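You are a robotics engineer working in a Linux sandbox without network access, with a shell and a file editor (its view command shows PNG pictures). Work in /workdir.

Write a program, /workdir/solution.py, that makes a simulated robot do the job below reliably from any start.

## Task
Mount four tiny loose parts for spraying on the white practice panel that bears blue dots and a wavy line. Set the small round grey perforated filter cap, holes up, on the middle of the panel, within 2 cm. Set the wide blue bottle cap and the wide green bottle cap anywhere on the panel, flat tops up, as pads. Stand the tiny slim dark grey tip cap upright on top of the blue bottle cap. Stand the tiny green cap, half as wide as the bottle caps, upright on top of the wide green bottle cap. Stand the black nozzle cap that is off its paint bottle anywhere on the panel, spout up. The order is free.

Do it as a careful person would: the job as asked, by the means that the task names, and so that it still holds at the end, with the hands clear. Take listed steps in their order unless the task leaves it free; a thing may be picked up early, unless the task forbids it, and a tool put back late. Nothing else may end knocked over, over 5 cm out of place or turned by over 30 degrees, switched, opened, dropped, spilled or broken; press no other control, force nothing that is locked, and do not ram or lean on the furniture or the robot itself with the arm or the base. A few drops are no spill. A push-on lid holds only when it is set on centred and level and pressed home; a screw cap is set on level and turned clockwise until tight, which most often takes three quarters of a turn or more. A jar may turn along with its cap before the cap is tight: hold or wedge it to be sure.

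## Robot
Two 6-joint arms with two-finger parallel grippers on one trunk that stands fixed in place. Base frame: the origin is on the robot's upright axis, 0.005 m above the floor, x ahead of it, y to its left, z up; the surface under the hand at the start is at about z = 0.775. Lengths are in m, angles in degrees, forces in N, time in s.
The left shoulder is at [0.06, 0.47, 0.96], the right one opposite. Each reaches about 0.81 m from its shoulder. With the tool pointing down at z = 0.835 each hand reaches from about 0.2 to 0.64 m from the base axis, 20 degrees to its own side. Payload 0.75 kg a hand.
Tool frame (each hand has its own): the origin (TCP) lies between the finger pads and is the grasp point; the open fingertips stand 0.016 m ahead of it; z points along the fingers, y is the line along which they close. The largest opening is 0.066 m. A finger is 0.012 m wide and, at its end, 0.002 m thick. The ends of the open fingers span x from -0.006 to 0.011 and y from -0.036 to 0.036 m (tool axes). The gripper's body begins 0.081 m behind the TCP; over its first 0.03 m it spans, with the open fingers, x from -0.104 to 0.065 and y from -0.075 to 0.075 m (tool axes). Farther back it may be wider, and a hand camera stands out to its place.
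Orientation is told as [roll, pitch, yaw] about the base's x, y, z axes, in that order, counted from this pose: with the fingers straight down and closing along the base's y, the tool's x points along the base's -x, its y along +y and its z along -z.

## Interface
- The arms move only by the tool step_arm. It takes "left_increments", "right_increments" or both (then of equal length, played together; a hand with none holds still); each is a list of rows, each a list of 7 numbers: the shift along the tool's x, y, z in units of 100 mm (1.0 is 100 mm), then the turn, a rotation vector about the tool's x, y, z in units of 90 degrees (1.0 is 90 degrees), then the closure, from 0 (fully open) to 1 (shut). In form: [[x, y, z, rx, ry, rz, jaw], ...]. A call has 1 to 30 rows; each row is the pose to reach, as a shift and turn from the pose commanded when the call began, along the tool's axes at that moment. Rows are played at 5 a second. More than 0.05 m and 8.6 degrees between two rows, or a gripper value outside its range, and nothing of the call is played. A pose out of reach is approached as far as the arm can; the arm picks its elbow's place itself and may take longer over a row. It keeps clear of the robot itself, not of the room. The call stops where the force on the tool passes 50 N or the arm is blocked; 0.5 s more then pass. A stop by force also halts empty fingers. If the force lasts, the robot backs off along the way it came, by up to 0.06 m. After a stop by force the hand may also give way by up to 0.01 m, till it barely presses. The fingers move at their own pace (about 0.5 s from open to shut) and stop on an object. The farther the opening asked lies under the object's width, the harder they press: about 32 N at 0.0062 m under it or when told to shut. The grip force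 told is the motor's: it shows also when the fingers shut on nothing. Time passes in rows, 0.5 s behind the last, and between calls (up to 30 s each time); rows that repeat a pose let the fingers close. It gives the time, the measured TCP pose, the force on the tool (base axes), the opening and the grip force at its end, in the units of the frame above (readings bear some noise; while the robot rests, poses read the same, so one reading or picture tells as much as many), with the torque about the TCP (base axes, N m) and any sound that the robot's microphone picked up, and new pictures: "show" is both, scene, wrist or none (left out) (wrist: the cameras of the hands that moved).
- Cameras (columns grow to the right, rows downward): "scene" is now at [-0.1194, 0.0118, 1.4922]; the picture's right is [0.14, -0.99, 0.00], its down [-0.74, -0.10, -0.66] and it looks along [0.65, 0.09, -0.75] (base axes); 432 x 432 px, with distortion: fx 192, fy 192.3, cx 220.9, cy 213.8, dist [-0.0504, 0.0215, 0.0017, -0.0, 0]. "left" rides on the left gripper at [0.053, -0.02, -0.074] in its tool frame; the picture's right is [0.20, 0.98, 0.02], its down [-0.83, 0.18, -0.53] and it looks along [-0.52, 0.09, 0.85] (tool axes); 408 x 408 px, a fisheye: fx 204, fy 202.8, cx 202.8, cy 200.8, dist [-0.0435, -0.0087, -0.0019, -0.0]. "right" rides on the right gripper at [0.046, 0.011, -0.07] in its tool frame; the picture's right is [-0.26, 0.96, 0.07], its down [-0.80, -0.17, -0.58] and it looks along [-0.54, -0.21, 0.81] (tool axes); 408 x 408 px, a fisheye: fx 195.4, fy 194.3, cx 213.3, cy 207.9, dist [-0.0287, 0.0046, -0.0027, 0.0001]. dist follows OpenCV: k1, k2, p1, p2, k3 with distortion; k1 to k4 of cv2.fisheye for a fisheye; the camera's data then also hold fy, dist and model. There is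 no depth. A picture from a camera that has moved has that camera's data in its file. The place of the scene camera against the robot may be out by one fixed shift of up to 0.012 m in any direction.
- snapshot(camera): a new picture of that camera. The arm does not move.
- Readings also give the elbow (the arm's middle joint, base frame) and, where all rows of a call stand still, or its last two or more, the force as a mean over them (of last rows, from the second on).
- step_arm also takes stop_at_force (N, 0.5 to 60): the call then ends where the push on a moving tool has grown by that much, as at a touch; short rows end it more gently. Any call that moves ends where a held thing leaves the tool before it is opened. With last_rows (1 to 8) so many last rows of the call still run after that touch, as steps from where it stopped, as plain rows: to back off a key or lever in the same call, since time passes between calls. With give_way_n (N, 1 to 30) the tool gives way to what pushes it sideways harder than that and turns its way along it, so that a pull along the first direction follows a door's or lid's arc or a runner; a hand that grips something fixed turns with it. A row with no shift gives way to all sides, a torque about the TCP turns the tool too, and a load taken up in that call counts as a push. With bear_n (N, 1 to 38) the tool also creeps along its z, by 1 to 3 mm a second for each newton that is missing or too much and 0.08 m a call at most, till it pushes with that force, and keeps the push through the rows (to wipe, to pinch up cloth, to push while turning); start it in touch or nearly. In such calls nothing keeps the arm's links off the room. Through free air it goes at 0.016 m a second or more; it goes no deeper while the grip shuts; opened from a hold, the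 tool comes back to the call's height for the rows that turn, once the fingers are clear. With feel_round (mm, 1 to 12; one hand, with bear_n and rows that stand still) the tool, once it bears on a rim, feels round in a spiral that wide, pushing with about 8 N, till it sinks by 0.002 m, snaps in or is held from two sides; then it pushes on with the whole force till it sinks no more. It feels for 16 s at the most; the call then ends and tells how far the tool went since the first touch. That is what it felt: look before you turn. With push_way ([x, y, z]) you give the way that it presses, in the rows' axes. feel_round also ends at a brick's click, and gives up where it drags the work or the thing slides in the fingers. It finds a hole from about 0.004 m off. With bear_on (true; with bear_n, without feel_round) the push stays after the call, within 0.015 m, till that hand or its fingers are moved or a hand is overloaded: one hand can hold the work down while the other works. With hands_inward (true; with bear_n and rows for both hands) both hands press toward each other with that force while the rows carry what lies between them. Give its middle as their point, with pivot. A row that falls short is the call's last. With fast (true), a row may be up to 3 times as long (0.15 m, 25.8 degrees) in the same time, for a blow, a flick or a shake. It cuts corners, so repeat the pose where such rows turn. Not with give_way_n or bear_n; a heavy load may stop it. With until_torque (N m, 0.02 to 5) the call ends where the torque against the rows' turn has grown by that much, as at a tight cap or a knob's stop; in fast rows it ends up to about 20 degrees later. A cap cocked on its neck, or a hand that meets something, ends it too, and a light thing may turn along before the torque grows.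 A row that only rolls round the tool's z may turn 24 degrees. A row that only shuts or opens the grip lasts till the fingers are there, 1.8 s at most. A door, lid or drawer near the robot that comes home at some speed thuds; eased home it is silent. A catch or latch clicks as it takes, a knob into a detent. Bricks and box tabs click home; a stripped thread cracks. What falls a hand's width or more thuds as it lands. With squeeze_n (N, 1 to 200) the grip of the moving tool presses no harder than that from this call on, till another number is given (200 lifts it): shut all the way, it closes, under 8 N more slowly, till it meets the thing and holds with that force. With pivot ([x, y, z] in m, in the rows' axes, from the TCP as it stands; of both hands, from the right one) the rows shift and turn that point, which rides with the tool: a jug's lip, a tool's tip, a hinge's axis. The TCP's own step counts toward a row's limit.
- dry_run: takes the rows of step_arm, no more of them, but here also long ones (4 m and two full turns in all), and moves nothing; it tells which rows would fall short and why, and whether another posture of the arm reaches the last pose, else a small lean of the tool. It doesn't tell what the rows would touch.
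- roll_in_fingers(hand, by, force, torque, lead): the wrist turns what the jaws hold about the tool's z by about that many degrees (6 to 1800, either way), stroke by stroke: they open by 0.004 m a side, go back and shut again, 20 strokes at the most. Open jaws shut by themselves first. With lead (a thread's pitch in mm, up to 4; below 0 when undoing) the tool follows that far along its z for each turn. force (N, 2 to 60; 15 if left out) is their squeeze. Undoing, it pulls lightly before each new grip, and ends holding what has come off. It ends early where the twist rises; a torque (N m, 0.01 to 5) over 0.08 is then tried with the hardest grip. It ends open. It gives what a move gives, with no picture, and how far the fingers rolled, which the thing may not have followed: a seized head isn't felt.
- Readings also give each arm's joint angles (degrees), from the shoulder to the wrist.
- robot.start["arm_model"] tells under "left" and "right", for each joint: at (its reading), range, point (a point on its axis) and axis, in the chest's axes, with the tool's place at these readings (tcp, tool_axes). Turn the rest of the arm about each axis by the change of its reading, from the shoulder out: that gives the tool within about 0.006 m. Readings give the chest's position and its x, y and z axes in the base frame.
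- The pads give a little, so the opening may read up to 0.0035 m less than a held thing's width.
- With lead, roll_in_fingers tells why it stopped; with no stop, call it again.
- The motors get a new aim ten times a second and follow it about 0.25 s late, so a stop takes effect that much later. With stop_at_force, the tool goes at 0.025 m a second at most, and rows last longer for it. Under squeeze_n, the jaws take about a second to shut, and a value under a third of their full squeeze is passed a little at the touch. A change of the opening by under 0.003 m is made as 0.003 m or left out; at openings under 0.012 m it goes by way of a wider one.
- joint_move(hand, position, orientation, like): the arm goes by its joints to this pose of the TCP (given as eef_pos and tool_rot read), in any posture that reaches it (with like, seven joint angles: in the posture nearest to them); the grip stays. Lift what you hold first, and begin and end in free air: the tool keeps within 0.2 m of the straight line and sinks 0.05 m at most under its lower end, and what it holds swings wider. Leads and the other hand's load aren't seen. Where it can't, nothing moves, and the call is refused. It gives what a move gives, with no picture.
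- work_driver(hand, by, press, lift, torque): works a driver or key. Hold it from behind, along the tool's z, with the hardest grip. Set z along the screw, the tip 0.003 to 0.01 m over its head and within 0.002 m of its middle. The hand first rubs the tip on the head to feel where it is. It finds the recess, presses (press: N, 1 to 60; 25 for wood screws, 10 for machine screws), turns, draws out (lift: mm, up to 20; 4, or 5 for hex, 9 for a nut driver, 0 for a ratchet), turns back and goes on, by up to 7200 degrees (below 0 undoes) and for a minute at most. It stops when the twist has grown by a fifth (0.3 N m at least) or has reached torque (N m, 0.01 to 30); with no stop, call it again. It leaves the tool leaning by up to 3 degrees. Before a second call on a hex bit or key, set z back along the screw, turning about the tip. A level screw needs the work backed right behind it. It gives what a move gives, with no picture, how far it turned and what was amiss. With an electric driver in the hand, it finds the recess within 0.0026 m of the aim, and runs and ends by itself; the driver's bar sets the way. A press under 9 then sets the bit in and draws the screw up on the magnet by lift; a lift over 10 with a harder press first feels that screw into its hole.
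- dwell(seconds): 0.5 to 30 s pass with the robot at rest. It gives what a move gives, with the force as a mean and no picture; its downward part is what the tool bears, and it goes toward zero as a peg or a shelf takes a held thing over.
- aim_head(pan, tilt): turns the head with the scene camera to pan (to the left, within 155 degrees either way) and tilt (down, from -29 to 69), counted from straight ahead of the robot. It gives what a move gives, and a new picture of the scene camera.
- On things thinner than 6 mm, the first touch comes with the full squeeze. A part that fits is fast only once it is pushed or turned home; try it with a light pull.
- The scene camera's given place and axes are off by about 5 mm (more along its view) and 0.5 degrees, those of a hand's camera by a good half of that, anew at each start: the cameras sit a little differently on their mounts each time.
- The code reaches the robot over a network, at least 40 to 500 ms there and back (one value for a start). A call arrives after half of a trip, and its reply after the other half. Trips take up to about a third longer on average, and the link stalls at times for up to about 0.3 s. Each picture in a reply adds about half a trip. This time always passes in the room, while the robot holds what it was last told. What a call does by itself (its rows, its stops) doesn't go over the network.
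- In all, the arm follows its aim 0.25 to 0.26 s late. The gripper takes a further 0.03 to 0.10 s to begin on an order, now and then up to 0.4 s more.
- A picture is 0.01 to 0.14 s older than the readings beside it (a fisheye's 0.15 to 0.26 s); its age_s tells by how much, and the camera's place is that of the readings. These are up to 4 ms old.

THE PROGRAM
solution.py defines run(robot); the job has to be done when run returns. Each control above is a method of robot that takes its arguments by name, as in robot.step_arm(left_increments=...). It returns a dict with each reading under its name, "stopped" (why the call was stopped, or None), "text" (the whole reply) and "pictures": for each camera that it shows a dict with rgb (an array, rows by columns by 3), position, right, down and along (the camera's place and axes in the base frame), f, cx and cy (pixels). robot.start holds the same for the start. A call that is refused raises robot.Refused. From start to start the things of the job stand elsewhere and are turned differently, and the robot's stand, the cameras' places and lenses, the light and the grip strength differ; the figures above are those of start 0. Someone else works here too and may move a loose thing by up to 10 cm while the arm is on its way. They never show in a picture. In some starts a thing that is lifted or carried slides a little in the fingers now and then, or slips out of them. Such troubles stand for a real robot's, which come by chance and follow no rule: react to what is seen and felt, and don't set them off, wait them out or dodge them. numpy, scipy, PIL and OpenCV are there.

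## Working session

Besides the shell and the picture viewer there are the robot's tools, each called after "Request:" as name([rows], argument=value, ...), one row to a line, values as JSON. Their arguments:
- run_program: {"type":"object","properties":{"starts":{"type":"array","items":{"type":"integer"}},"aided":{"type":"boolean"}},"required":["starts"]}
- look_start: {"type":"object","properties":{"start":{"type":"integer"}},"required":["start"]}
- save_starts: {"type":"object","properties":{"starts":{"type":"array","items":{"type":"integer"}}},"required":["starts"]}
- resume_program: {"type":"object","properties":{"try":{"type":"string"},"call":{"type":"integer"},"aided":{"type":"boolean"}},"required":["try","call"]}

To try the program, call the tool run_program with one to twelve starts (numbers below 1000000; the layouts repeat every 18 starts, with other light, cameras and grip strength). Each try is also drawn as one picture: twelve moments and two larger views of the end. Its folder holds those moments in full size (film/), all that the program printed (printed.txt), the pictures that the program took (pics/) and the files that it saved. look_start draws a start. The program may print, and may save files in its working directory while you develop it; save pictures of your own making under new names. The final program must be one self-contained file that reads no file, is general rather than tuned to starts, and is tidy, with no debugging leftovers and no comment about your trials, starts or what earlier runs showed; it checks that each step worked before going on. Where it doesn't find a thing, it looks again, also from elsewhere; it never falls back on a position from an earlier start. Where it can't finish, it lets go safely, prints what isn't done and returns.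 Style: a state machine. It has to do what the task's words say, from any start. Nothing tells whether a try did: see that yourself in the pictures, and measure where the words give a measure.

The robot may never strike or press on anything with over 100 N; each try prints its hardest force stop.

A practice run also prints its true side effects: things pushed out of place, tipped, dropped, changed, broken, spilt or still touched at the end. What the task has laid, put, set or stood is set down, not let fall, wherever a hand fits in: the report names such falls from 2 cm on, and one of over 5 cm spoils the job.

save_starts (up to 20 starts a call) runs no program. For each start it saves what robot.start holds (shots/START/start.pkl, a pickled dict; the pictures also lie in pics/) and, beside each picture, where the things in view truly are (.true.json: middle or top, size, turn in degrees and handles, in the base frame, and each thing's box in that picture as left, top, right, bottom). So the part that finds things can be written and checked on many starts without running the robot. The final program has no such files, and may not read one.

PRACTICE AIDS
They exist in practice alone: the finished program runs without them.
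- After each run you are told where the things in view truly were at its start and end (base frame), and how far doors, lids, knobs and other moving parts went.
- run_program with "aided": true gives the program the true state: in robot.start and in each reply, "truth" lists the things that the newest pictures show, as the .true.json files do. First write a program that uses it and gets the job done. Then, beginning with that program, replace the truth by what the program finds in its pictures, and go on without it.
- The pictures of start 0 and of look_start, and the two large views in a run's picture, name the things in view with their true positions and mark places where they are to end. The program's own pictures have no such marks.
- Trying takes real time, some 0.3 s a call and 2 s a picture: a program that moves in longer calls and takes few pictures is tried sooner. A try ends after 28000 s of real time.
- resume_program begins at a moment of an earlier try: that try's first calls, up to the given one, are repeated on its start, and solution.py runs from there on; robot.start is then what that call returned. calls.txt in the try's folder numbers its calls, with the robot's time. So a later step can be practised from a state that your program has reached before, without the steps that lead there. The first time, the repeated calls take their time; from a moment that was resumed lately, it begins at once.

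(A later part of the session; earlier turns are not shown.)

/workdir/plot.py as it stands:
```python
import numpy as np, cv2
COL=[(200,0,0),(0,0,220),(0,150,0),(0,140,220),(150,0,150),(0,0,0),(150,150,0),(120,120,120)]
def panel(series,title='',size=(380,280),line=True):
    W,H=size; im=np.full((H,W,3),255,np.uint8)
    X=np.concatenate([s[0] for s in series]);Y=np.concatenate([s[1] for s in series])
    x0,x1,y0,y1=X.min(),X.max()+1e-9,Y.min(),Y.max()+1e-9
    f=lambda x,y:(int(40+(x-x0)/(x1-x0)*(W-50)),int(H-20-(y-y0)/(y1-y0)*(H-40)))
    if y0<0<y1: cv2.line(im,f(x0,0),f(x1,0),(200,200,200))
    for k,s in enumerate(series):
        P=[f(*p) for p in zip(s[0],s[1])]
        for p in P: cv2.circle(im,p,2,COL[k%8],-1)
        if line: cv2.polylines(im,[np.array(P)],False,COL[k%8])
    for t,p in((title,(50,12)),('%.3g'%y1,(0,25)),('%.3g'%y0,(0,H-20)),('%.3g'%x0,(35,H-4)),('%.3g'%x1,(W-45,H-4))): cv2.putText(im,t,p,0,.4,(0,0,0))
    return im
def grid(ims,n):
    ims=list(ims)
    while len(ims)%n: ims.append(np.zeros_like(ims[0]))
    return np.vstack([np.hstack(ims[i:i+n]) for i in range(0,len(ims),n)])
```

Request:
run_program(starts=[100,101,102,103,104,105,106,107,108,109,110,111])

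```text
start 100: the program ran to its end; ended at 398 s after 207 calls; force stops 0; side effects: none; picture: runs/023_start100/film.png
truly, at the start (base frame, m): filter cap middle [0.464, -0.279, 0.786], turned 136.0 degrees; practice panel middle [0.443, 0.029, 0.783], turned 24.0 degrees; bottle cap middle [0.506, -0.212, 0.79], turned -84.0 degrees; bottle cap middle [0.513, 0.171, 0.79], turned -76.0 degrees; small tip cap middle [0.4, -0.312, 0.792], turned 87.0 degrees; spare green cap middle [0.321, 0.038, 0.788], turned 43.0 degrees; nozzle cap middle [0.436, 0.163, 0.798], turned -127.0 degrees; airbrush needle stop middle [0.601, -0.391, 0.788], turned to 0.0 degrees (shut 0.0, open 360.0); airbrush middle [0.593, -0.455, 0.791], turned -86.0 degrees; air hose middle [0.671, -0.004, 0.791]; nozzle cap middle [0.733, -0.439, 0.922], turned -92.0 degrees
truly, at the end (base frame, m): filter cap middle [0.444, 0.03, 0.789], turned 178.0 degrees; practice panel middle [0.443, 0.029, 0.783], turned 24.0 degrees; bottle cap middle [0.41, -0.014, 0.793], turned -61.0 degrees; bottle cap middle [0.388, 0.032, 0.793], turned -96.0 degrees; small tip cap middle [0.411, -0.014, 0.811], turned 115.0 degrees; spare green cap middle [0.388, 0.032, 0.807], turned 52.0 degrees; nozzle cap middle [0.477, 0.072, 0.801], turned -131.0 degrees; kitchen roll middle [0.508, 0.52, 0.9], turned 148.0 degrees; airbrush needle stop middle [0.601, -0.391, 0.788], turned to 0.0 degrees (shut 0.0, open 360.0); airbrush middle [0.593, -0.455, 0.791], turned -86.0 degrees; mixing cup middle [0.63, 0.341, 0.802], turned -85.0 degrees; measuring jug middle [0.647, 0.459, 0.84], turned -65.0 degrees; cleaning pot lid middle [0.664, -0.558, 0.839], turned -63.0 degrees
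truly, parts that move: airbrush needle stop turns from 0 (shut) to 360 (open) degrees: 0 at the start, 0 to 0 on the way, 0 at the end; airbrush paint lever turns from 0 (shut) to 22 (open) degrees: -0 at the start, -0 to -0 on the way, -0 at the end; airbrush air button slides from 0 (shut) to 2 (open) mm: -0 at the start, -0 to -0 on the way, -0 at the end; paint mixer shaft turns from 0 (shut) to 360 (open) degrees: 0 at the start, 0 to 0 on the way, 0 at the end

start 101: the program ran to its end; ended at 407 s after 210 calls; force stops 0; side effects: none; picture: runs/023_start101/film.png
truly, at the start (base frame, m): filter cap middle [0.506, -0.171, 0.785], turned -102.0 degrees; practice panel middle [0.43, 0.038, 0.782], turned 33.0 degrees; bottle cap middle [0.535, -0.216, 0.789], turned -101.0 degrees; bottle cap middle [0.513, 0.17, 0.789], turned -56.0 degrees; small tip cap middle [0.372, -0.279, 0.791], turned -28.0 degrees; spare green cap middle [0.361, 0.203, 0.787], turned 141.0 degrees; nozzle cap middle [0.43, 0.172, 0.797], turned -130.0 degrees; used cotton swab middle [0.659, 0.12, 0.782], turned -83.0 degrees; kitchen roll middle [0.484, 0.515, 0.896], turned -12.0 degrees; air hose middle [0.68, 0.021, 0.789]
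truly, at the end (base frame, m): filter cap middle [0.432, 0.04, 0.788], turned -51.0 degrees; practice panel middle [0.431, 0.041, 0.782], turned 33.0 degrees; bottle cap middle [0.406, -0.004, 0.792], turned -76.0 degrees; bottle cap middle [0.375, 0.033, 0.792], turned -77.0 degrees; small tip cap middle [0.406, -0.005, 0.81], turned 4.0 degrees; spare green cap middle [0.376, 0.033, 0.806], turned 128.0 degrees; nozzle cap middle [0.458, 0.086, 0.8], turned -135.0 degrees; kitchen roll middle [0.484, 0.515, 0.896], turned -12.0 degrees; airbrush needle stop middle [0.647, -0.372, 0.786], turned to 0.0 degrees (shut 0.0, open 360.0); mixing cup middle [0.651, 0.37, 0.801], turned -120.0 degrees; airbrush middle [0.644, -0.438, 0.789], turned -81.0 degrees; water bottle middle [0.566, 0.681, 0.88], turned 139.0 degrees
truly, parts that move: airbrush needle stop turns from 0 (shut) to 360 (open) degrees: 0 at the start, 0 to 0 on the way, 0 at the end; airbrush air button slides from 0 (shut) to 2 (open) mm: -0 at the start, -0 to -0 on the way, -0 at the end; paint mixer shaft turns from 0 (shut) to 360 (open) degrees: 0 at the start, 0 to 0 on the way, 0 at the end

start 102: the program ran to its end; ended at 320 s after 181 calls; force stops 0; side effects: none; picture: runs/023_start102/film.png
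truly, at the start (base frame, m): filter cap middle [0.395, -0.115, 0.793], turned 50.0 degrees; practice panel middle [0.385, 0.036, 0.79], turned -111.0 degrees; bottle cap middle [0.515, -0.169, 0.797], turned -136.0 degrees; bottle cap middle [0.491, 0.218, 0.797], turned -57.0 degrees; small tip cap middle [0.352, -0.272, 0.799], turned -93.0 degrees; spare green cap middle [0.314, 0.197, 0.795], turned -163.0 degrees; nozzle cap middle [0.4, 0.229, 0.805], turned -61.0 degrees; kitchen roll middle [0.518, 0.493, 0.908], turned -177.0 degrees; used cotton swab middle [0.633, 0.177, 0.791], turned -81.0 degrees; air hose middle [0.683, 0.086, 0.798]; mixing cup middle [0.662, 0.4, 0.809], turned -121.0 degrees
truly, at the end (base frame, m): filter cap middle [0.385, 0.034, 0.796], turned 62.0 degrees; practice panel middle [0.386, 0.035, 0.79], turned -111.0 degrees; bottle cap middle [0.346, -0.003, 0.8], turned -113.0 degrees; bottle cap middle [0.38, 0.089, 0.8], turned -76.0 degrees; small tip cap middle [0.346, -0.002, 0.818], turned -69.0 degrees; spare green cap middle [0.379, 0.09, 0.814], turned -167.0 degrees; nozzle cap middle [0.427, 0.073, 0.808], turned -73.0 degrees; kitchen roll middle [0.518, 0.493, 0.908], turned -177.0 degrees; airbrush needle stop middle [0.636, -0.316, 0.794], turned to 0.0 degrees (shut 0.0, open 360.0); airbrush middle [0.635, -0.381, 0.798], turned -79.0 degrees; mixing cup middle [0.662, 0.4, 0.809], turned -121.0 degrees; measuring jug middle [0.668, 0.51, 0.847], turned -36.0 degrees
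truly, parts that move: airbrush needle stop turns from 0 (shut) to 360 (open) degrees: 0 at the start, 0 to 0 on the way, 0 at the end; paint mixer shaft turns from 0 (shut) to 360 (open) degrees: 0 at the start, 0 to 0 on the way, 0 at the end; airbrush air button slides from 0 (shut) to 2 (open) mm: -0 at the start, -0 to -0 on the way, -0 at the end

start 103: the program ran to its end; ended at 320 s after 177 calls; force stops 0; side effects: none; picture: runs/023_start103/film.png
truly, at the start (base frame, m): filter cap middle [0.324, -0.228, 0.793], turned 92.0 degrees; practice panel middle [0.432, 0.078, 0.79], turned 1.0 degrees; bottle cap middle [0.498, -0.171, 0.797], turned -118.0 degrees; bottle cap middle [0.482, 0.206, 0.797], turned -101.0 degrees; small tip cap middle [0.327, -0.045, 0.799], turned -8.0 degrees; spare green cap middle [0.284, 0.314, 0.795], turned -17.0 degrees; nozzle cap middle [0.414, 0.201, 0.805], turned -139.0 degrees; mixing cup middle [0.601, 0.412, 0.809], turned -71.0 degrees; measuring jug middle [0.618, 0.552, 0.847], turned -41.0 degrees; mixing cup middle [0.749, 0.403, 0.809], turned -73.0 degrees; used paper wad middle [0.768, 0.277, 0.802]; air hose middle [0.657, 0.051, 0.797]
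truly, at the end (base frame, m): filter cap middle [0.43, 0.075, 0.796], turned 61.0 degrees; practice panel middle [0.432, 0.077, 0.79], turned 2.0 degrees; bottle cap middle [0.382, 0.05, 0.8], turned -94.0 degrees; bottle cap middle [0.388, 0.104, 0.8], turned -132.0 degrees; small tip cap middle [0.383, 0.049, 0.818], turned 2.0 degrees; spare green cap middle [0.388, 0.103, 0.814], turned -30.0 degrees; nozzle cap middle [0.481, 0.104, 0.808], turned -142.0 degrees; mixing cup middle [0.601, 0.412, 0.809], turned -71.0 degrees; airbrush needle stop middle [0.605, -0.346, 0.794], turned to 0.0 degrees (shut 0.0, open 360.0); airbrush middle [0.601, -0.411, 0.797], turned -82.0 degrees; measuring jug middle [0.618, 0.552, 0.847], turned -41.0 degrees
truly, parts that move: airbrush needle stop turns from 0 (shut) to 360 (open) degrees: 0 at the start, 0 to 0 on the way, 0 at the end; paint mixer shaft turns from 0 (shut) to 360 (open) degrees: 0 at the start, 0 to 0 on the way, 0 at the end; airbrush air button slides from 0 (shut) to 2 (open) mm: -0 at the start, -0 to -0 on the way, -0 at the end

start 104: the program ran to its end; ended at 323 s after 185 calls; force stops 0; side effects: none; picture: runs/023_start104/film.png
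truly, at the start (base frame, m): filter cap middle [0.338, -0.325, 0.783], turned 86.0 degrees; practice panel middle [0.337, 0.03, 0.78], turned -130.0 degrees; bottle cap middle [0.498, -0.206, 0.786], turned -72.0 degrees; bottle cap middle [0.504, 0.176, 0.786], turned -85.0 degrees; small tip cap middle [0.302, -0.113, 0.788], turned -94.0 degrees; spare green cap middle [0.359, 0.195, 0.785], turned -166.0 degrees; nozzle cap middle [0.433, 0.17, 0.795], turned -94.0 degrees; airbrush needle stop middle [0.59, -0.384, 0.784], turned to 0.0 degrees (shut 0.0, open 360.0); air hose middle [0.676, 0.003, 0.787]; airbrush middle [0.581, -0.449, 0.787], turned -86.0 degrees; used cotton swab middle [0.65, 0.104, 0.78], turned -89.0 degrees; paper towel middle [0.755, -0.216, 0.78], its own corners [[0.725, -0.099, 0.783], [0.669, -0.299, 0.785], [0.784, -0.332, 0.784], [0.839, -0.133, 0.788]], 100% lying open; detail brush middle [0.658, -0.464, 0.781], turned 167.0 degrees
truly, at the end (base frame, m): filter cap middle [0.337, 0.03, 0.786], turned 119.0 degrees; practice panel middle [0.337, 0.03, 0.78], turned -130.0 degrees; bottle cap middle [0.325, -0.026, 0.789], turned -44.0 degrees; bottle cap middle [0.35, 0.084, 0.789], turned -104.0 degrees; small tip cap middle [0.326, -0.023, 0.807], turned -91.0 degrees; spare green cap middle [0.35, 0.085, 0.804], turned -180.0 degrees; nozzle cap middle [0.287, 0.01, 0.798], turned -116.0 degrees; kitchen roll middle [0.473, 0.637, 0.902], turned 82.0 degrees; airbrush needle stop middle [0.59, -0.384, 0.784], turned to 0.0 degrees (shut 0.0, open 360.0); airbrush middle [0.581, -0.449, 0.787], turned -86.0 degrees; measuring jug middle [0.665, 0.489, 0.836], turned -72.0 degrees; mixing cup middle [0.672, 0.36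, 0.799], turned -34.0 degrees; detail brush middle [0.658, -0.464, 0.781], turned 167.0 degrees
truly, parts that move: airbrush needle stop turns from 0 (shut) to 360 (open) degrees: 0 at the start, 0 to 0 on the way, 0 at the end; airbrush air button slides from 0 (shut) to 2 (open) mm: -0 at the start, -0 to -0 on the way, -0 at the end

start 105: the program ran to its end; ended at 381 s after 203 calls; force stops 0; side effects: none; picture: runs/023_start105/film.png
truly, at the start (base frame, m): filter cap middle [0.411, -0.218, 0.791], turned -172.0 degrees; practice panel middle [0.43, -0.067, 0.788], turned 160.0 degrees; bottle cap middle [0.504, -0.166, 0.794], turned -74.0 degrees; bottle cap middle [0.475, 0.224, 0.794], turned -55.0 degrees; small tip cap middle [0.343, -0.287, 0.796], turned 32.0 degrees; spare green cap middle [0.271, 0.098, 0.793], turned 30.0 degrees; nozzle cap middle [0.407, 0.214, 0.803], turned -62.0 degrees; used cotton swab middle [0.622, 0.176, 0.788], turned -81.0 degrees; air hose middle [0.655, 0.068, 0.795]; kitchen roll middle [0.415, 0.565, 0.898], turned -8.0 degrees; airbrush needle stop middle [0.629, -0.317, 0.792], turned to 0.0 degrees (shut 0.0, open 360.0); sponge middle [0.779, 0.086, 0.803]; used paper wad middle [0.754, 0.315, 0.8]
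truly, at the end (base frame, m): filter cap middle [0.431, -0.066, 0.794], turned -160.0 degrees; practice panel middle [0.43, -0.067, 0.788], turned 160.0 degrees; bottle cap middle [0.375, -0.076, 0.797], turned -57.0 degrees; bottle cap middle [0.391, -0.027, 0.797], turned -95.0 degrees; small tip cap middle [0.374, -0.076, 0.815], turned 51.0 degrees; nozzle cap middle [0.471, -0.106, 0.806], turned -111.0 degrees; kitchen roll middle [0.415, 0.565, 0.898], turned -8.0 degrees; measuring jug middle [0.565, 0.571, 0.844], turned -10.0 degrees; airbrush needle stop middle [0.629, -0.317, 0.792], turned to 0.0 degrees (shut 0.0, open 360.0); airbrush middle [0.629, -0.382, 0.795], turned -79.0 degrees
truly, parts that move: airbrush needle stop turns from 0 (shut) to 360 (open) degrees: 0 at the start, 0 to 0 on the way, 0 at the end; airbrush air button slides from 0 (shut) to 2 (open) mm: -0 at the start, -0 to -0 on the way, -0 at the end; paint mixer shaft turns from 0 (shut) to 360 (open) degrees: 0 at the start, 0 to 0 on the way, 0 at the end

start 106: the program ran to its end; ended at 354 s after 186 calls; force stops 0; side effects: none; picture: runs/023_start106/film.png
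truly, at the start (base frame, m): filter cap middle [0.478, -0.171, 0.789], turned -44.0 degrees; practice panel middle [0.35, -0.141, 0.787], turned 102.0 degrees; bottle cap middle [0.495, -0.247, 0.793], turned -75.0 degrees; bottle cap middle [0.485, 0.161, 0.793], turned -72.0 degrees; small tip cap middle [0.285, -0.36, 0.795], turned 36.0 degrees; spare green cap middle [0.268, 0.093, 0.792], turned 57.0 degrees; nozzle cap middle [0.399, 0.146, 0.802], turned -73.0 degrees; airbrush needle stop middle [0.604, -0.4, 0.791], turned to 0.0 degrees (shut 0.0, open 360.0); airbrush middle [0.6, -0.465, 0.794], turned -82.0 degrees; nozzle cap middle [0.738, -0.441, 0.925], turned -89.0 degrees; detail brush middle [0.677, -0.476, 0.788], turned 171.0 degrees; round squeeze bottle middle [0.738, -0.441, 0.85], turned -89.0 degrees; paper towel middle [0.757, -0.221, 0.787], its own corners [[0.719, -0.107, 0.79], [0.677, -0.31, 0.792], [0.794, -0.335, 0.791], [0.836, -0.133, 0.795]], 100% lying open; air hose middle [0.665, -0.002, 0.794]; cleaning pot lid middle [0.684, -0.563, 0.842], turned -83.0 degrees; used cotton swab middle [0.631, 0.092, 0.787], turned -85.0 degrees
truly, at the end (base frame, m): filter cap middle [0.351, -0.142, 0.792], turned -31.0 degrees; practice panel middle [0.35, -0.141, 0.787], turned 102.0 degrees; bottle cap middle [0.337, -0.194, 0.796], turned -56.0 degrees; bottle cap middle [0.318, -0.096, 0.796], turned -102.0 degrees; small tip cap middle [0.337, -0.195, 0.814], turned 55.0 degrees; spare green cap middle [0.317, -0.096, 0.811], turned 43.0 degrees; nozzle cap middle [0.365, -0.084, 0.805], turned -91.0 degrees; kitchen roll middle [0.451, 0.532, 0.904], turned -8.0 degrees; measuring jug middle [0.611, 0.415, 0.843], turned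 -100.0 degrees; airbrush needle stop middle [0.604, -0.4, 0.791], turned to 0.0 degrees (shut 0.0, open 360.0); airbrush middle [0.6, -0.465, 0.794], turned -82.0 degrees; mixing cup middle [0.626, 0.304, 0.805], turned -119.0 degrees
truly, parts that move: airbrush needle stop turns from 0 (shut) to 360 (open) degrees: 0 at the start, 0 to 0 on the way, 0 at the end; paint mixer shaft turns from 0 (shut) to 360 (open) degrees: 0 at the start, 0 to 0 on the way, 0 at the end; airbrush air button slides from 0 (shut) to 2 (open) mm: -0 at the start, -0 to -0 on the way, -0 at the end; airbrush paint lever turns from 0 (shut) to 22 (open) degrees: -0 at the start, -0 to -0 on the way, -0 at the end

start 107: the program ran to its end; ended at 402 s after 181 calls; force stops 0; side effects: none; picture: runs/023_start107/film.png
truly, at the start (base frame, m): filter cap middle [0.474, -0.276, 0.793], turned 133.0 degrees; practice panel middle [0.354, 0.037, 0.79], turned -140.0 degrees; bottle cap middle [0.503, -0.201, 0.797], turned -101.0 degrees; bottle cap middle [0.527, 0.192, 0.797], turned -95.0 degrees; small tip cap middle [0.396, -0.118, 0.799], turned -100.0 degrees; spare green cap middle [0.336, 0.171, 0.795], turned -33.0 degrees; nozzle cap middle [0.461, 0.211, 0.805], turned -121.0 degrees; airbrush needle stop middle [0.596, -0.364, 0.794], turned to 0.0 degrees (shut 0.0, open 360.0); airbrush middle [0.585, -0.428, 0.797], turned -88.0 degrees; nozzle cap middle [0.726, -0.417, 0.929], turned -94.0 degrees; air hose middle [0.664, 0.035, 0.797]
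truly, at the end (base frame, m): filter cap middle [0.356, 0.037, 0.796], turned 169.0 degrees; practice panel middle [0.354, 0.037, 0.79], turned -140.0 degrees; bottle cap middle [0.333, -0.014, 0.8], turned -73.0 degrees; bottle cap middle [0.376, 0.087, 0.8], turned -129.0 degrees; small tip cap middle [0.335, -0.011, 0.818], turned -87.0 degrees; spare green cap middle [0.379, 0.085, 0.814], turned -36.0 degrees; nozzle cap middle [0.3, 0.024, 0.808], turned -150.0 degrees; kitchen roll middle [0.609, 0.522, 0.912], turned 125.0 degrees; airbrush needle stop middle [0.596, -0.364, 0.794], turned to 0.0 degrees (shut 0.0, open 360.0); airbrush middle [0.585, -0.428, 0.797], turned -88.0 degrees; detail brush middle [0.661, -0.446, 0.791], turned 165.0 degrees; cleaning pot lid middle [0.656, -0.537, 0.845], turned -131.0 degrees; nozzle cap middle [0.726, -0.417, 0.929], turned -94.0 degrees
truly, parts that move: airbrush needle stop turns from 0 (shut) to 360 (open) degrees: 0 at the start, 0 to 0 on the way, 0 at the end; paint mixer shaft turns from 0 (shut) to 360 (open) degrees: 0 at the start, 0 to 0 on the way, 0 at the end; airbrush air button slides from 0 (shut) to 2 (open) mm: -0 at the start, -0 to -0 on the way, -0 at the end

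start 108: the program ran to its end; ended at 367 s after 207 calls; force stops 0; side effects: none; picture: runs/023_start108/film.png
truly, at the start (base frame, m): filter cap middle [0.402, -0.083, 0.779], turned -165.0 degrees; practice panel middle [0.39, 0.031, 0.777], turned 138.0 degrees; bottle cap middle [0.51, -0.177, 0.783], turned -94.0 degrees; bottle cap middle [0.53, 0.223, 0.783], turned -105.0 degrees; small tip cap middle [0.464, -0.203, 0.785], turned -40.0 degrees; spare green cap middle [0.403, 0.286, 0.782], turned 101.0 degrees; nozzle cap middle [0.465, 0.215, 0.792], turned -88.0 degrees; mixing cup middle [0.656, 0.347, 0.795], turned -53.0 degrees; used cotton swab middle [0.668, 0.139, 0.777], turned -89.0 degrees; measuring jug middle [0.673, 0.449, 0.833], turned -127.0 degrees; air hose middle [0.682, 0.04, 0.784]; airbrush needle stop middle [0.606, -0.35, 0.781], turned to 0.0 degrees (shut 0.0, open 360.0); used paper wad middle [0.818, 0.258, 0.789]
truly, at the end (base frame, m): filter cap middle [0.39, 0.03, 0.782], turned -157.0 degrees; practice panel middle [0.389, 0.03, 0.777], turned 138.0 degrees; bottle cap middle [0.41, -0.021, 0.786], turned -75.0 degrees; bottle cap middle [0.37, 0.082, 0.786], turned -129.0 degrees; small tip cap middle [0.411, -0.019, 0.804], turned -22.0 degrees; spare green cap middle [0.369, 0.082, 0.801], turned 75.0 degrees; nozzle cap middle [0.336, 0.045, 0.795], turned -157.0 degrees; airbrush needle stop middle [0.606, -0.35, 0.781], turned to 0.0 degrees (shut 0.0, open 360.0); airbrush middle [0.597, -0.415, 0.784], turned -87.0 degrees; mixing cup middle [0.656, 0.347, 0.795], turned -53.0 degrees; measuring jug middle [0.673, 0.449, 0.833], turned -127.0 degrees; detail brush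 middle [0.673, -0.43, 0.778], turned 167.0 degrees; kitchen roll middle [0.656, 0.608, 0.9], turned 137.0 degrees
truly, parts that move: airbrush needle stop turns from 0 (shut) to 360 (open) degrees: 0 at the start, 0 to 0 on the way, 0 at the end; paint mixer shaft turns from 0 (shut) to 360 (open) degrees: 0 at the start, 0 to 0 on the way, 0 at the end; airbrush air button slides from 0 (shut) to 2 (open) mm: -0 at the start, -0 to -0 on the way, -0 at the end; airbrush paint lever turns from 0 (shut) to 22 (open) degrees: -0 at the start, -0 to -0 on the way, -0 at the end

start 109: the program ran to its end; ended at 448 s after 210 calls; force stops 0; side effects: none; picture: runs/023_start109/film.png
truly, at the start (base frame, m): filter cap middle [0.353, -0.212, 0.791], turned 47.0 degrees; practice panel middle [0.274, -0.052, 0.789], turned 74.0 degrees; bottle cap middle [0.473, -0.211, 0.795], turned -66.0 degrees; bottle cap middle [0.463, 0.182, 0.795], turned -94.0 degrees; small tip cap middle [0.379, -0.325, 0.797], turned -22.0 degrees; spare green cap middle [0.281, 0.124, 0.794], turned 111.0 degrees; nozzle cap middle [0.394, 0.17, 0.804], turned -104.0 degrees; used cotton swab middle [0.606, 0.11, 0.789], turned -85.0 degrees; airbrush needle stop middle [0.577, -0.381, 0.793], turned to 0.0 degrees (shut 0.0, open 360.0); air hose middle [0.611, 0.017, 0.796]; mixing cup middle [0.58, 0.319, 0.807], turned -74.0 degrees; airbrush middle [0.572, -0.446, 0.796], turned -83.0 degrees; nozzle cap middle [0.711, -0.423, 0.927], turned -89.0 degrees; detail brush middle [0.649, -0.457, 0.79], turned 171.0 degrees
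truly, at the end (base frame, m): filter cap middle [0.274, -0.053, 0.794], turned 69.0 degrees; practice panel middle [0.274, -0.052, 0.789], turned 74.0 degrees; bottle cap middle [0.237, -0.092, 0.798], turned -34.0 degrees; bottle cap middle [0.265, 0.001, 0.798], turned -124.0 degrees; small tip cap middle [0.239, -0.092, 0.816], turned 19.0 degrees; spare green cap middle [0.265, -0.001, 0.813], turned 95.0 degrees; nozzle cap middle [0.31, -0.01, 0.807], turned -110.0 degrees; mixing cup middle [0.58, 0.319, 0.807], turned -74.0 degrees; airbrush needle stop middle [0.577, -0.381, 0.793], turned to 0.0 degrees (shut 0.0, open 360.0); airbrush middle [0.572, -0.446, 0.796], turned -83.0 degrees; measuring jug middle [0.652, 0.53, 0.845], turned -25.0 degrees; detail brush middle [0.649, -0.457, 0.79], turned 171.0 degrees; nozzle cap middle [0.711, -0.423, 0.927], turned -89.0 degrees; cleaning pot lid middle [0.661, -0.539, 0.844], turned -76.0 degrees
truly, parts that move: airbrush needle stop turns from 0 (shut) to 360 (open) degrees: 0 at the start, 0 to 0 on the way, 0 at the end; paint mixer shaft turns from 0 (shut) to 360 (open) degrees: 0 at the start, 0 to 0 on the way, 0 at the end; airbrush paint lever turns from 0 (shut) to 22 (open) degrees: -0 at the start, -0 to -0 on the way, -0 at the end; airbrush air button slides from 0 (shut) to 2 (open) mm: -0 at the start, -0 to -0 on the way, -0 at the end

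start 110: the program ran to its end; ended at 363 s after 183 calls; force stops 0; side effects: none; picture: runs/023_start110/film.png
truly, at the start (base frame, m): filter cap middle [0.406, -0.165, 0.777], turned 11.0 degrees; practice panel middle [0.321, 0.037, 0.774], turned -175.0 degrees; bottle cap middle [0.468, -0.157, 0.78], turned -93.0 degrees; bottle cap middle [0.454, 0.239, 0.78], turned -134.0 degrees; small tip cap middle [0.228, -0.063, 0.782], turned 138.0 degrees; spare green cap middle [0.308, 0.254, 0.779], turned 10.0 degrees; nozzle cap middle [0.39, 0.228, 0.789], turned -78.0 degrees; mixing cup middle [0.587, 0.376, 0.793], turned -51.0 degrees; kitchen roll middle [0.351, 0.63, 0.893], turned 51.0 degrees; air hose middle [0.64, 0.074, 0.781]
truly, at the end (base frame, m): filter cap middle [0.321, 0.038, 0.78], turned 33.0 degrees; practice panel middle [0.321, 0.037, 0.774], turned -175.0 degrees; bottle cap middle [0.274, 0.008, 0.783], turned -64.0 degrees; bottle cap middle [0.268, 0.058, 0.783], turned -166.0 degrees; small tip cap middle [0.275, 0.008, 0.801], turned 137.0 degrees; spare green cap middle [0.268, 0.058, 0.798], turned -12.0 degrees; nozzle cap middle [0.367, 0.064, 0.792], turned -94.0 degrees; kitchen roll middle [0.351, 0.63, 0.893], turned 51.0 degrees; airbrush middle [0.565, -0.383, 0.781], turned -83.0 degrees; mixing cup middle [0.587, 0.376, 0.793], turned -51.0 degrees; airbrush needle stop middle [0.571, -0.318, 0.778], turned to 0.0 degrees (shut 0.0, open 360.0); detail brush middle [0.642, -0.394, 0.775], turned 170.0 degrees; cleaning pot lid middle [0.651, -0.483, 0.829], turned -127.0 degrees; nozzle cap middle [0.704, -0.36, 0.912], turned -89.0 degrees; water bottle middle [0.548, 0.699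, 0.871], turned -175.0 degrees; cleaning pot middle [0.662, -0.491, 0.804], turned -127.0 degrees
truly, parts that move: airbrush needle stop turns from 0 (shut) to 360 (open) degrees: 0 at the start, 0 to 0 on the way, 0 at the end; paint mixer shaft turns from 0 (shut) to 360 (open) degrees: 0 at the start, 0 to 0 on the way, 0 at the end; airbrush air button slides from 0 (shut) to 2 (open) mm: -0 at the start, -0 to -0 on the way, -0 at the end

start 111: the program ran to its end; ended at 321 s after 176 calls; force stops 0; side effects: none; picture: runs/023_start111/film.png
truly, at the start (base frame, m): filter cap middle [0.357, -0.064, 0.777], turned -106.0 degrees; practice panel middle [0.325, 0.066, 0.774], turned 73.0 degrees; bottle cap middle [0.525, -0.135, 0.781], turned -68.0 degrees; bottle cap middle [0.479, 0.251, 0.781], turned -115.0 degrees; small tip cap middle [0.452, -0.129, 0.783], turned 162.0 degrees; spare green cap middle [0.407, 0.173, 0.779], turned -22.0 degrees; nozzle cap middle [0.403, 0.23, 0.789], turned -42.0 degrees; kitchen roll middle [0.455, 0.547, 0.88], turned 59.0 degrees; mixing cup middle [0.635, 0.4, 0.793], turned -100.0 degrees; air hose middle [0.662, 0.102, 0.781]; measuring jug middle [0.605, 0.526, 0.831], turned -42.0 degrees
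truly, at the end (base frame, m): filter cap middle [0.327, 0.067, 0.78], turned -96.0 degrees; practice panel middle [0.325, 0.066, 0.774], turned 73.0 degrees; bottle cap middle [0.287, 0.027, 0.784], turned -38.0 degrees; bottle cap middle [0.315, 0.122, 0.784], turned -141.0 degrees; small tip cap middle [0.29, 0.027, 0.802], turned -174.0 degrees; spare green cap middle [0.315, 0.122, 0.798], turned -35.0 degrees; nozzle cap middle [0.36, 0.11, 0.792], turned -57.0 degrees; kitchen roll middle [0.455, 0.547, 0.88], turned 59.0 degrees; measuring jug middle [0.605, 0.526, 0.831], turned -42.0 degrees; airbrush needle stop middle [0.649, -0.294, 0.778], turned to 0.0 degrees (shut 0.0, open 360.0); airbrush middle [0.649, -0.359, 0.781], turned -78.0 degrees
truly, parts that move: airbrush needle stop turns from 0 (shut) to 360 (open) degrees: 0 at the start, 0 to 0 on the way, 0 at the end; airbrush air button slides from 0 (shut) to 2 (open) mm: -0 at the start, -0 to -0 on the way, -0 at the end; paint mixer shaft turns from 0 (shut) to 360 (open) degrees: 0 at the start, 0 to 0 on the way, 0 at the end
```

```bash
cd /workdir; grep -il "stop\|left the tool\|thud" runs/023*/calls.txt; head -c 400 runs/023_start100/calls.txt; echo; cat runs/023*/printed.txt | head; cat > ends.py <<'E'
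import sys,glob,cv2,numpy as np
from plot import grid
ims=[]
for d in sorted(glob.glob('runs/%s*'%sys.argv[1])):
    best=None
    for f in sorted(f for f in glob.glob(d+'/pics/*.png') if 'scene' not in f)[-4:]:
        im=cv2.imread(f);m=cv2.morphologyEx(np.uint8(im.min(2)>min(190,np.percentile(im.min(2),98)-15)),cv2.MORPH_CLOSE,np.ones((7,7)))
        n,l,st,c=cv2.connectedComponentsWithStats(m);k=1+st[1:,4].argmax()
        sc=st[k,4]*np.exp(-np.sum((c[k]-[200,130])**2)/2/70**2)
        if best is None or sc>best[0]:best=(sc,im,c[k].astype(int))
    _,im,(x,y)=best;im=cv2.resize(np.pad(im,((100,100),(100,100),(0,0)))[y+10:y+190,x:x+200],None,fx=1.8,fy=1.8,interpolation=cv2.INTER_CUBIC)
    cv2.putText(im,d.split('start')[1],(3,18),0,.6,(0,255,255),2);ims.append(im)
cv2.imwrite('v/ends.png',grid(ims,4))
E
python3 ends.py 023
```

```text
1 3.2 s step_arm
2 6.0 s step_arm
3 7.8 s step_arm
4 8.7 s step_arm
5 10.3 s step_arm
6 11.2 s step_arm
7 13.4 s step_arm
8 14.3 s step_arm
9 16.3 s step_arm
10 17.3 s step_arm
11 19.1 s step_arm
12 20.1 s step_arm
13 21.7 s step_arm
14 22.6 s step_arm
15 24.6 s step_arm
16 25.5 s step_arm
17 27.3 s step_arm
18 28.2 s step_arm
19 30.0 s step_arm
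20 30.9 s step_arm
21 32.6 s step_arm
22 33.5 s step
```

View /workdir/v/ends.png

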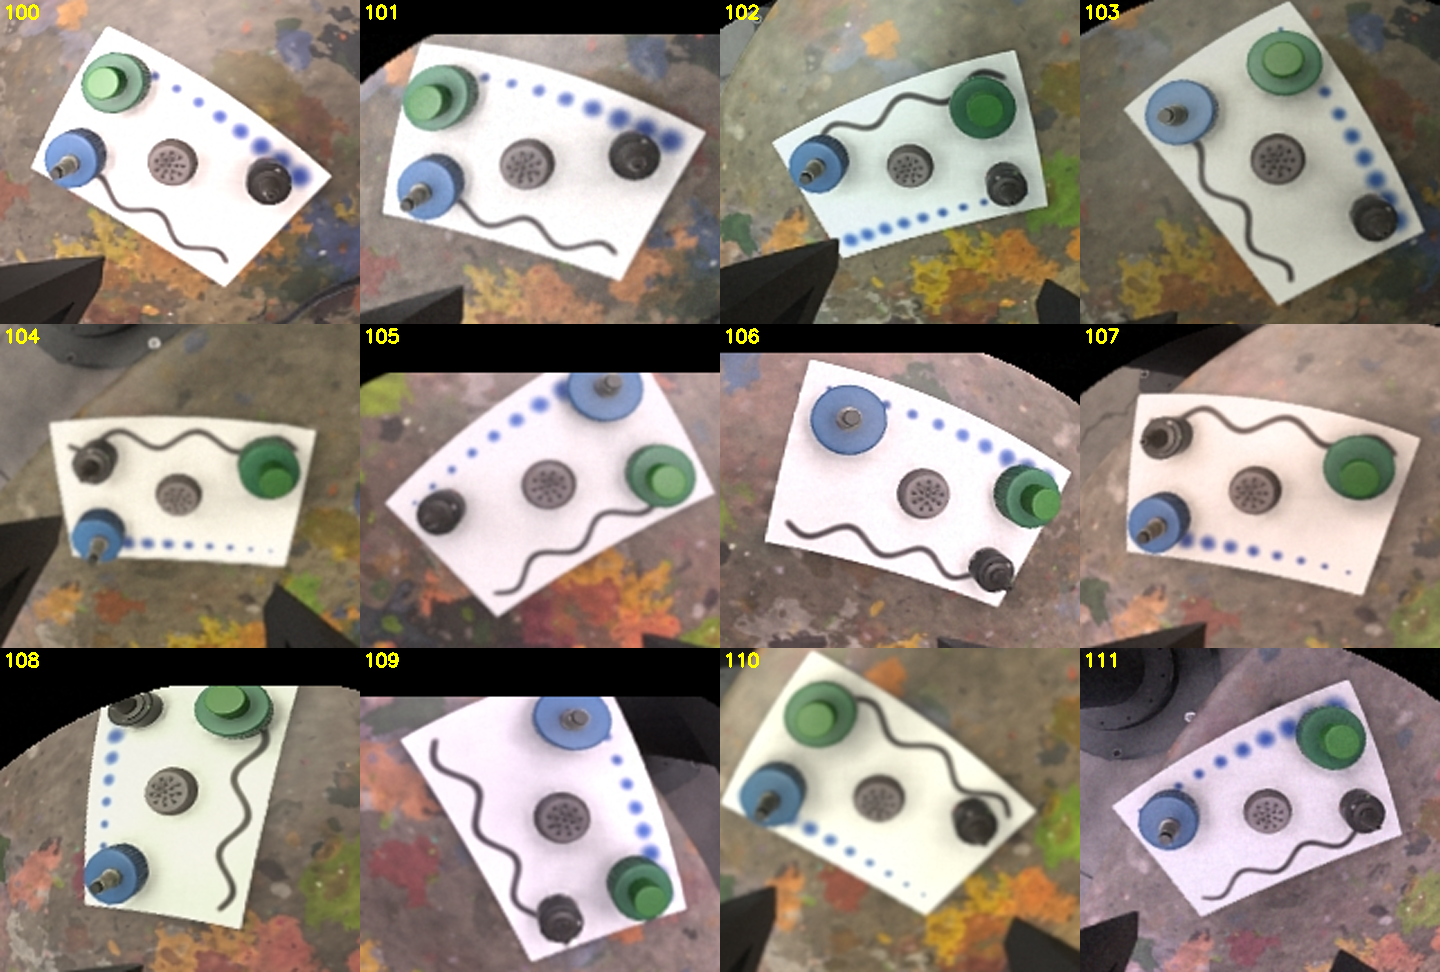

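```bash
cd /workdir; sed -n '/^class Job/,$p' solution.py
```

```text
class Job:
    """The state machine: each state is a method that returns the next one."""

    def __init__(self, robot):
        self.arms = [Arm(robot, hand) for hand in HANDS]
        self.lookouts = [(arm, arm.on_own_side(place)) for arm in self.arms for place in LOOKOUTS]
        self.arm = None         # the one that is out over the bench
        self.scene = self.taking = self.setting = None
        self.held = None        # the part in the fingers
        self.offset = None      # from the grip as planned to the grip as made
        self.lifted = None      # the tool's pose over the place where it took the part
        self.tries = Counter()

    def park(self, arm):
        arm.opening = FULL_OPENING
        arm.move(arm.aim(arm.on_own_side(PARKING), 0), 25 * MM)

    def take_turn(self, arm):
        """Give the bench to one arm; the other one makes way."""
        if self.arm not in (None, arm):
            self.park(self.arm)
        self.arm = arm

    def sweep(self, lookouts):
        """Take a picture from each lookout."""
        views = []
        for arm, place in lookouts:
            self.take_turn(arm)
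            arm.opening = FULL_OPENING
            arm.move(arm.aim(place), 25 * MM)
            views.append(arm.view())
        return views

    def look_around(self, centre, count):
        """Located pictures from the lookouts nearest to a place."""
        nearest = np.argsort([length(place - centre) for _, place in self.lookouts])
        chosen = [self.lookouts[k] for k in sorted(nearest[:count])]
        views = self.sweep(sorted(chosen, key=lambda lookout: lookout[0] is not self.arm))
        return [view for view in views if self.scene.bench.locate(view)]

    def watch_panel(self, view):
        if self.tries["search", "panel"] < MOST_SEARCHES:
            self.scene.watch_panel(view)

    def look(self):
        """Take a picture, and bring the hand's pose and the scene up to date."""
        view = self.arm.view()
        if self.held:
            view.hide(self.held.diameter / 2 + 3 * MM)
        if self.scene.bench.locate(view):
            self.arm.local_error += gap(view.tool, self.arm.tool())
            self.watch_panel(view)
        return view

    def let_go(self):
        self.held = None
        self.arm.rest()
        self.arm.set_fingers(self.taking.part.diameter + 2 * PLAY)

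    def raise_hand(self):
        tool = self.arm.tool()
        self.arm.move(shifted(tool, (HOVER + 10 * MM - carried(tool, FINGERTIP)[2]) * UP), 8 * MM)

    def lost_hold(self):
        return self.arm.dropped or self.arm.width < 0.4 * self.taking.part.diameter

    def clinging(self):
        """Whether the part that was let go hangs on one of the open fingers."""
        grip, view = self.setting, self.look()
        as_held = within(grip.tool() @ self.offset, grip.foot)
        at_fingers = carried(view.tool, as_held + [[0, -PLAY, 0], [0, PLAY, 0]])
        hanging = max(best_near(grip.part, [view], place, 4 * MM)[0] for place in at_fingers)
        standing = best_near(grip.part, [view], grip.foot, PLAY + 4 * MM)[0]
        return hanging > max(standing, grip.part.plain)

    def sought(self):
        """The lost things that are still worth a search, with their last places."""
        scene = self.scene
        things = {part: scene.places[part] for part in PARTS if part in scene.lost}
        if scene.panel_lost:
            things = {"panel": scene.middle}
        return {thing: place for thing, place in things.items()
                if self.tries["search", thing] < MOST_SEARCHES}

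    def plan(self, part):
        """The grips that bring a part to its place, or else within the other hand's reach."""
        scene, attempts = self.scene, self.tries["move", part]
        if attempts >= MOST_ATTEMPTS or not scene.targets(part):
            return None
        source, others = scene.places[part], scene.others(part)
        twist = (0, 0, 45, -45)[attempts % 4]
        return (plan_transfer(self.arms, part, source, scene.targets(part), twist, others)
                or plan_transfer(self.arms, part, source, scene.stopovers(part), twist, others))

    # The states.

    def survey(self):
        """Map the bench and find the things on it."""
        for arm in self.arms:
            self.park(arm)
        views = self.sweep(self.lookouts)
        for arm in self.arms:
            arm.camera.calibrate([view for view in views if view.arm is arm])
        for view in views:
            view.field = view.camera.open_field(view.width)
        align_views(views)
        self.scene = Scene(Bench(views))
        self.scene.identify(views)
        return self.choose

    def choose(self):
        """Decide what to do next."""
        scene = self.scene
        if self.sought():
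            return self.search
        if scene.panel_lost:
            return self.finish
        for part in PARTS:
            grips = None if part in scene.lost or scene.mounted(part) else self.plan(part)
            if grips:
                self.taking, self.setting = grips
                self.tries["move", part] += 1
                return self.approach
        return self.inspect if self.tries["inspect"] < MOST_INSPECTIONS else self.finish

    def search(self):
        """Look for a lost thing round its last place, each time from more places."""
        thing, last_place = next(iter(self.sought().items()))
        self.tries["search", thing] += 1
        self.scene.identify(self.look_around(last_place, 10 * self.tries["search", thing]))
        return self.choose

    def approach(self):
        """Bring the open fingers over the part, measuring its place on the way down."""
        grip, part, scene = self.taking, self.taking.part, self.scene
        self.take_turn(grip.arm)
        for lift, opening, pace in ((HOVER, FULL_OPENING, 20 * MM),
                                    (22 * MM, part.diameter + 2 * PLAY, 8 * MM)):
            self.arm.opening = opening
            if not self.arm.move(grip.tool(lift), pace):
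                return self.withdraw
            view = self.look()
            seen = view.located and scene.confirm(part, [view], part.plain)
            if not seen or scene.panel_lost or length(scene.places[part] - grip.foot) > 4 * MM:
                return self.withdraw
            grip.foot = scene.places[part]
        return self.grasp

    def grasp(self):
        """Close the fingers on the part."""
        arm, part, goal = self.arm, self.taking.part, self.taking.tool()
        if not (arm.move(goal, 6 * MM) and arm.settle(goal)):
            return self.withdraw
        arm.set_fingers(0)
        if self.lost_hold() or arm.width > part.diameter + 5 * MM:
            self.scene.lost.add(part)
            return self.withdraw
        self.held, self.offset = part, np.linalg.inv(goal) @ arm.tool()
        self.offset[1, 3] = 0       # the closing fingers have centred the part
        return self.carry

    def carry(self):
        """Take the part over its target, and see that the target is still there."""
        taking, setting, scene = self.taking, self.setting, self.scene
        height = scene.passing_height(self.held, taking.foot, setting.foot)
        self.lifted = taking.tool(height - taking.foot[2]) @ self.offset
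        over_target = setting.tool(height - setting.foot[2]) @ self.offset
        for goal, pace in ((self.lifted, 8 * MM), (over_target, 12 * MM)):
            arrived = self.arm.move(goal, pace)
            if self.lost_hold():
                return self.recover
            if not arrived:
                return self.take_back
        view, pad = self.look(), PADS.get(self.held)
        if pad and setting.foot[2] > PANEL_THICKNESS:
            if not scene.confirm(pad, [view], pad.faint):
                return self.take_back
            setting.foot = scene.top_of(pad)
        return self.take_back if scene.panel_lost else self.set_down

    def take_back(self):
        """Return the part the way it came."""
        self.setting = self.taking
        self.arm.move(self.lifted, 12 * MM)
        return self.recover if self.lost_hold() else self.set_down

    def set_down(self):
        """Lower the part until it stands."""
        arm, goal = self.arm, self.setting.tool() @ self.offset
        if arm.move(goal, 5 * MM):
            arm.settle(shifted(arm.tool(), np.clip(gap(goal, arm.tool())[2], -3 * MM, 0) * UP), 1)
        return self.recover if self.lost_hold() else self.release

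    def release(self):
        """Let go, and see that the part stays; one that clings is pushed off by its support."""
        arm, part = self.arm, self.held
        self.let_go()
        above, below = (shifted(arm.tool(), z * UP) for z in (15 * MM, -4 * MM))
        for _ in range(3):
            arm.move(above, 8 * MM)
            if not self.clinging():
                break
            if arm.move(below, 3 * MM):
                arm.settle(below, 4)
        self.raise_hand()
        self.scene.places[part] = self.setting.foot
        self.scene.confirm(part, [self.look()], part.plain)
        return self.choose

    def recover(self):
        """The part has left the fingers: see where it fell."""
        part = self.held
        self.scene.places[part] = self.scene.ground(carried(self.arm.tool(), FINGERTIP))
        self.let_go()
        self.raise_hand()
        self.scene.confirm(part, [self.look()], part.plain, radius=40 * MM)
        return self.choose

    def withdraw(self):
        """Give up this attempt."""
        self.let_go()
        self.raise_hand()
        return self.choose

    def inspect(self):
        """See from several places that everything mounted still stands."""
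        self.tries["inspect"] += 1
        scene = self.scene
        mounted = [part for part in PARTS if scene.mounted(part)]
        views = self.look_around(scene.middle, 4)
        for view in views:
            self.watch_panel(view)
        for part in mounted:
            scene.confirm(part, views, part.faint)
        return self.finish if all(map(scene.mounted, mounted)) else self.choose

    def finish(self):
        """Take the hands away and tell what is left undone."""
        self.take_turn(None)
        if self.scene.panel_lost:
            print("The practice panel was not found.")
        for part in PARTS:
            if not self.scene.mounted(part):
                print(f"Not done: the {part.name} is not mounted.")


def run(robot):
    state = Job(robot).survey
    while state:
        state = state()
```

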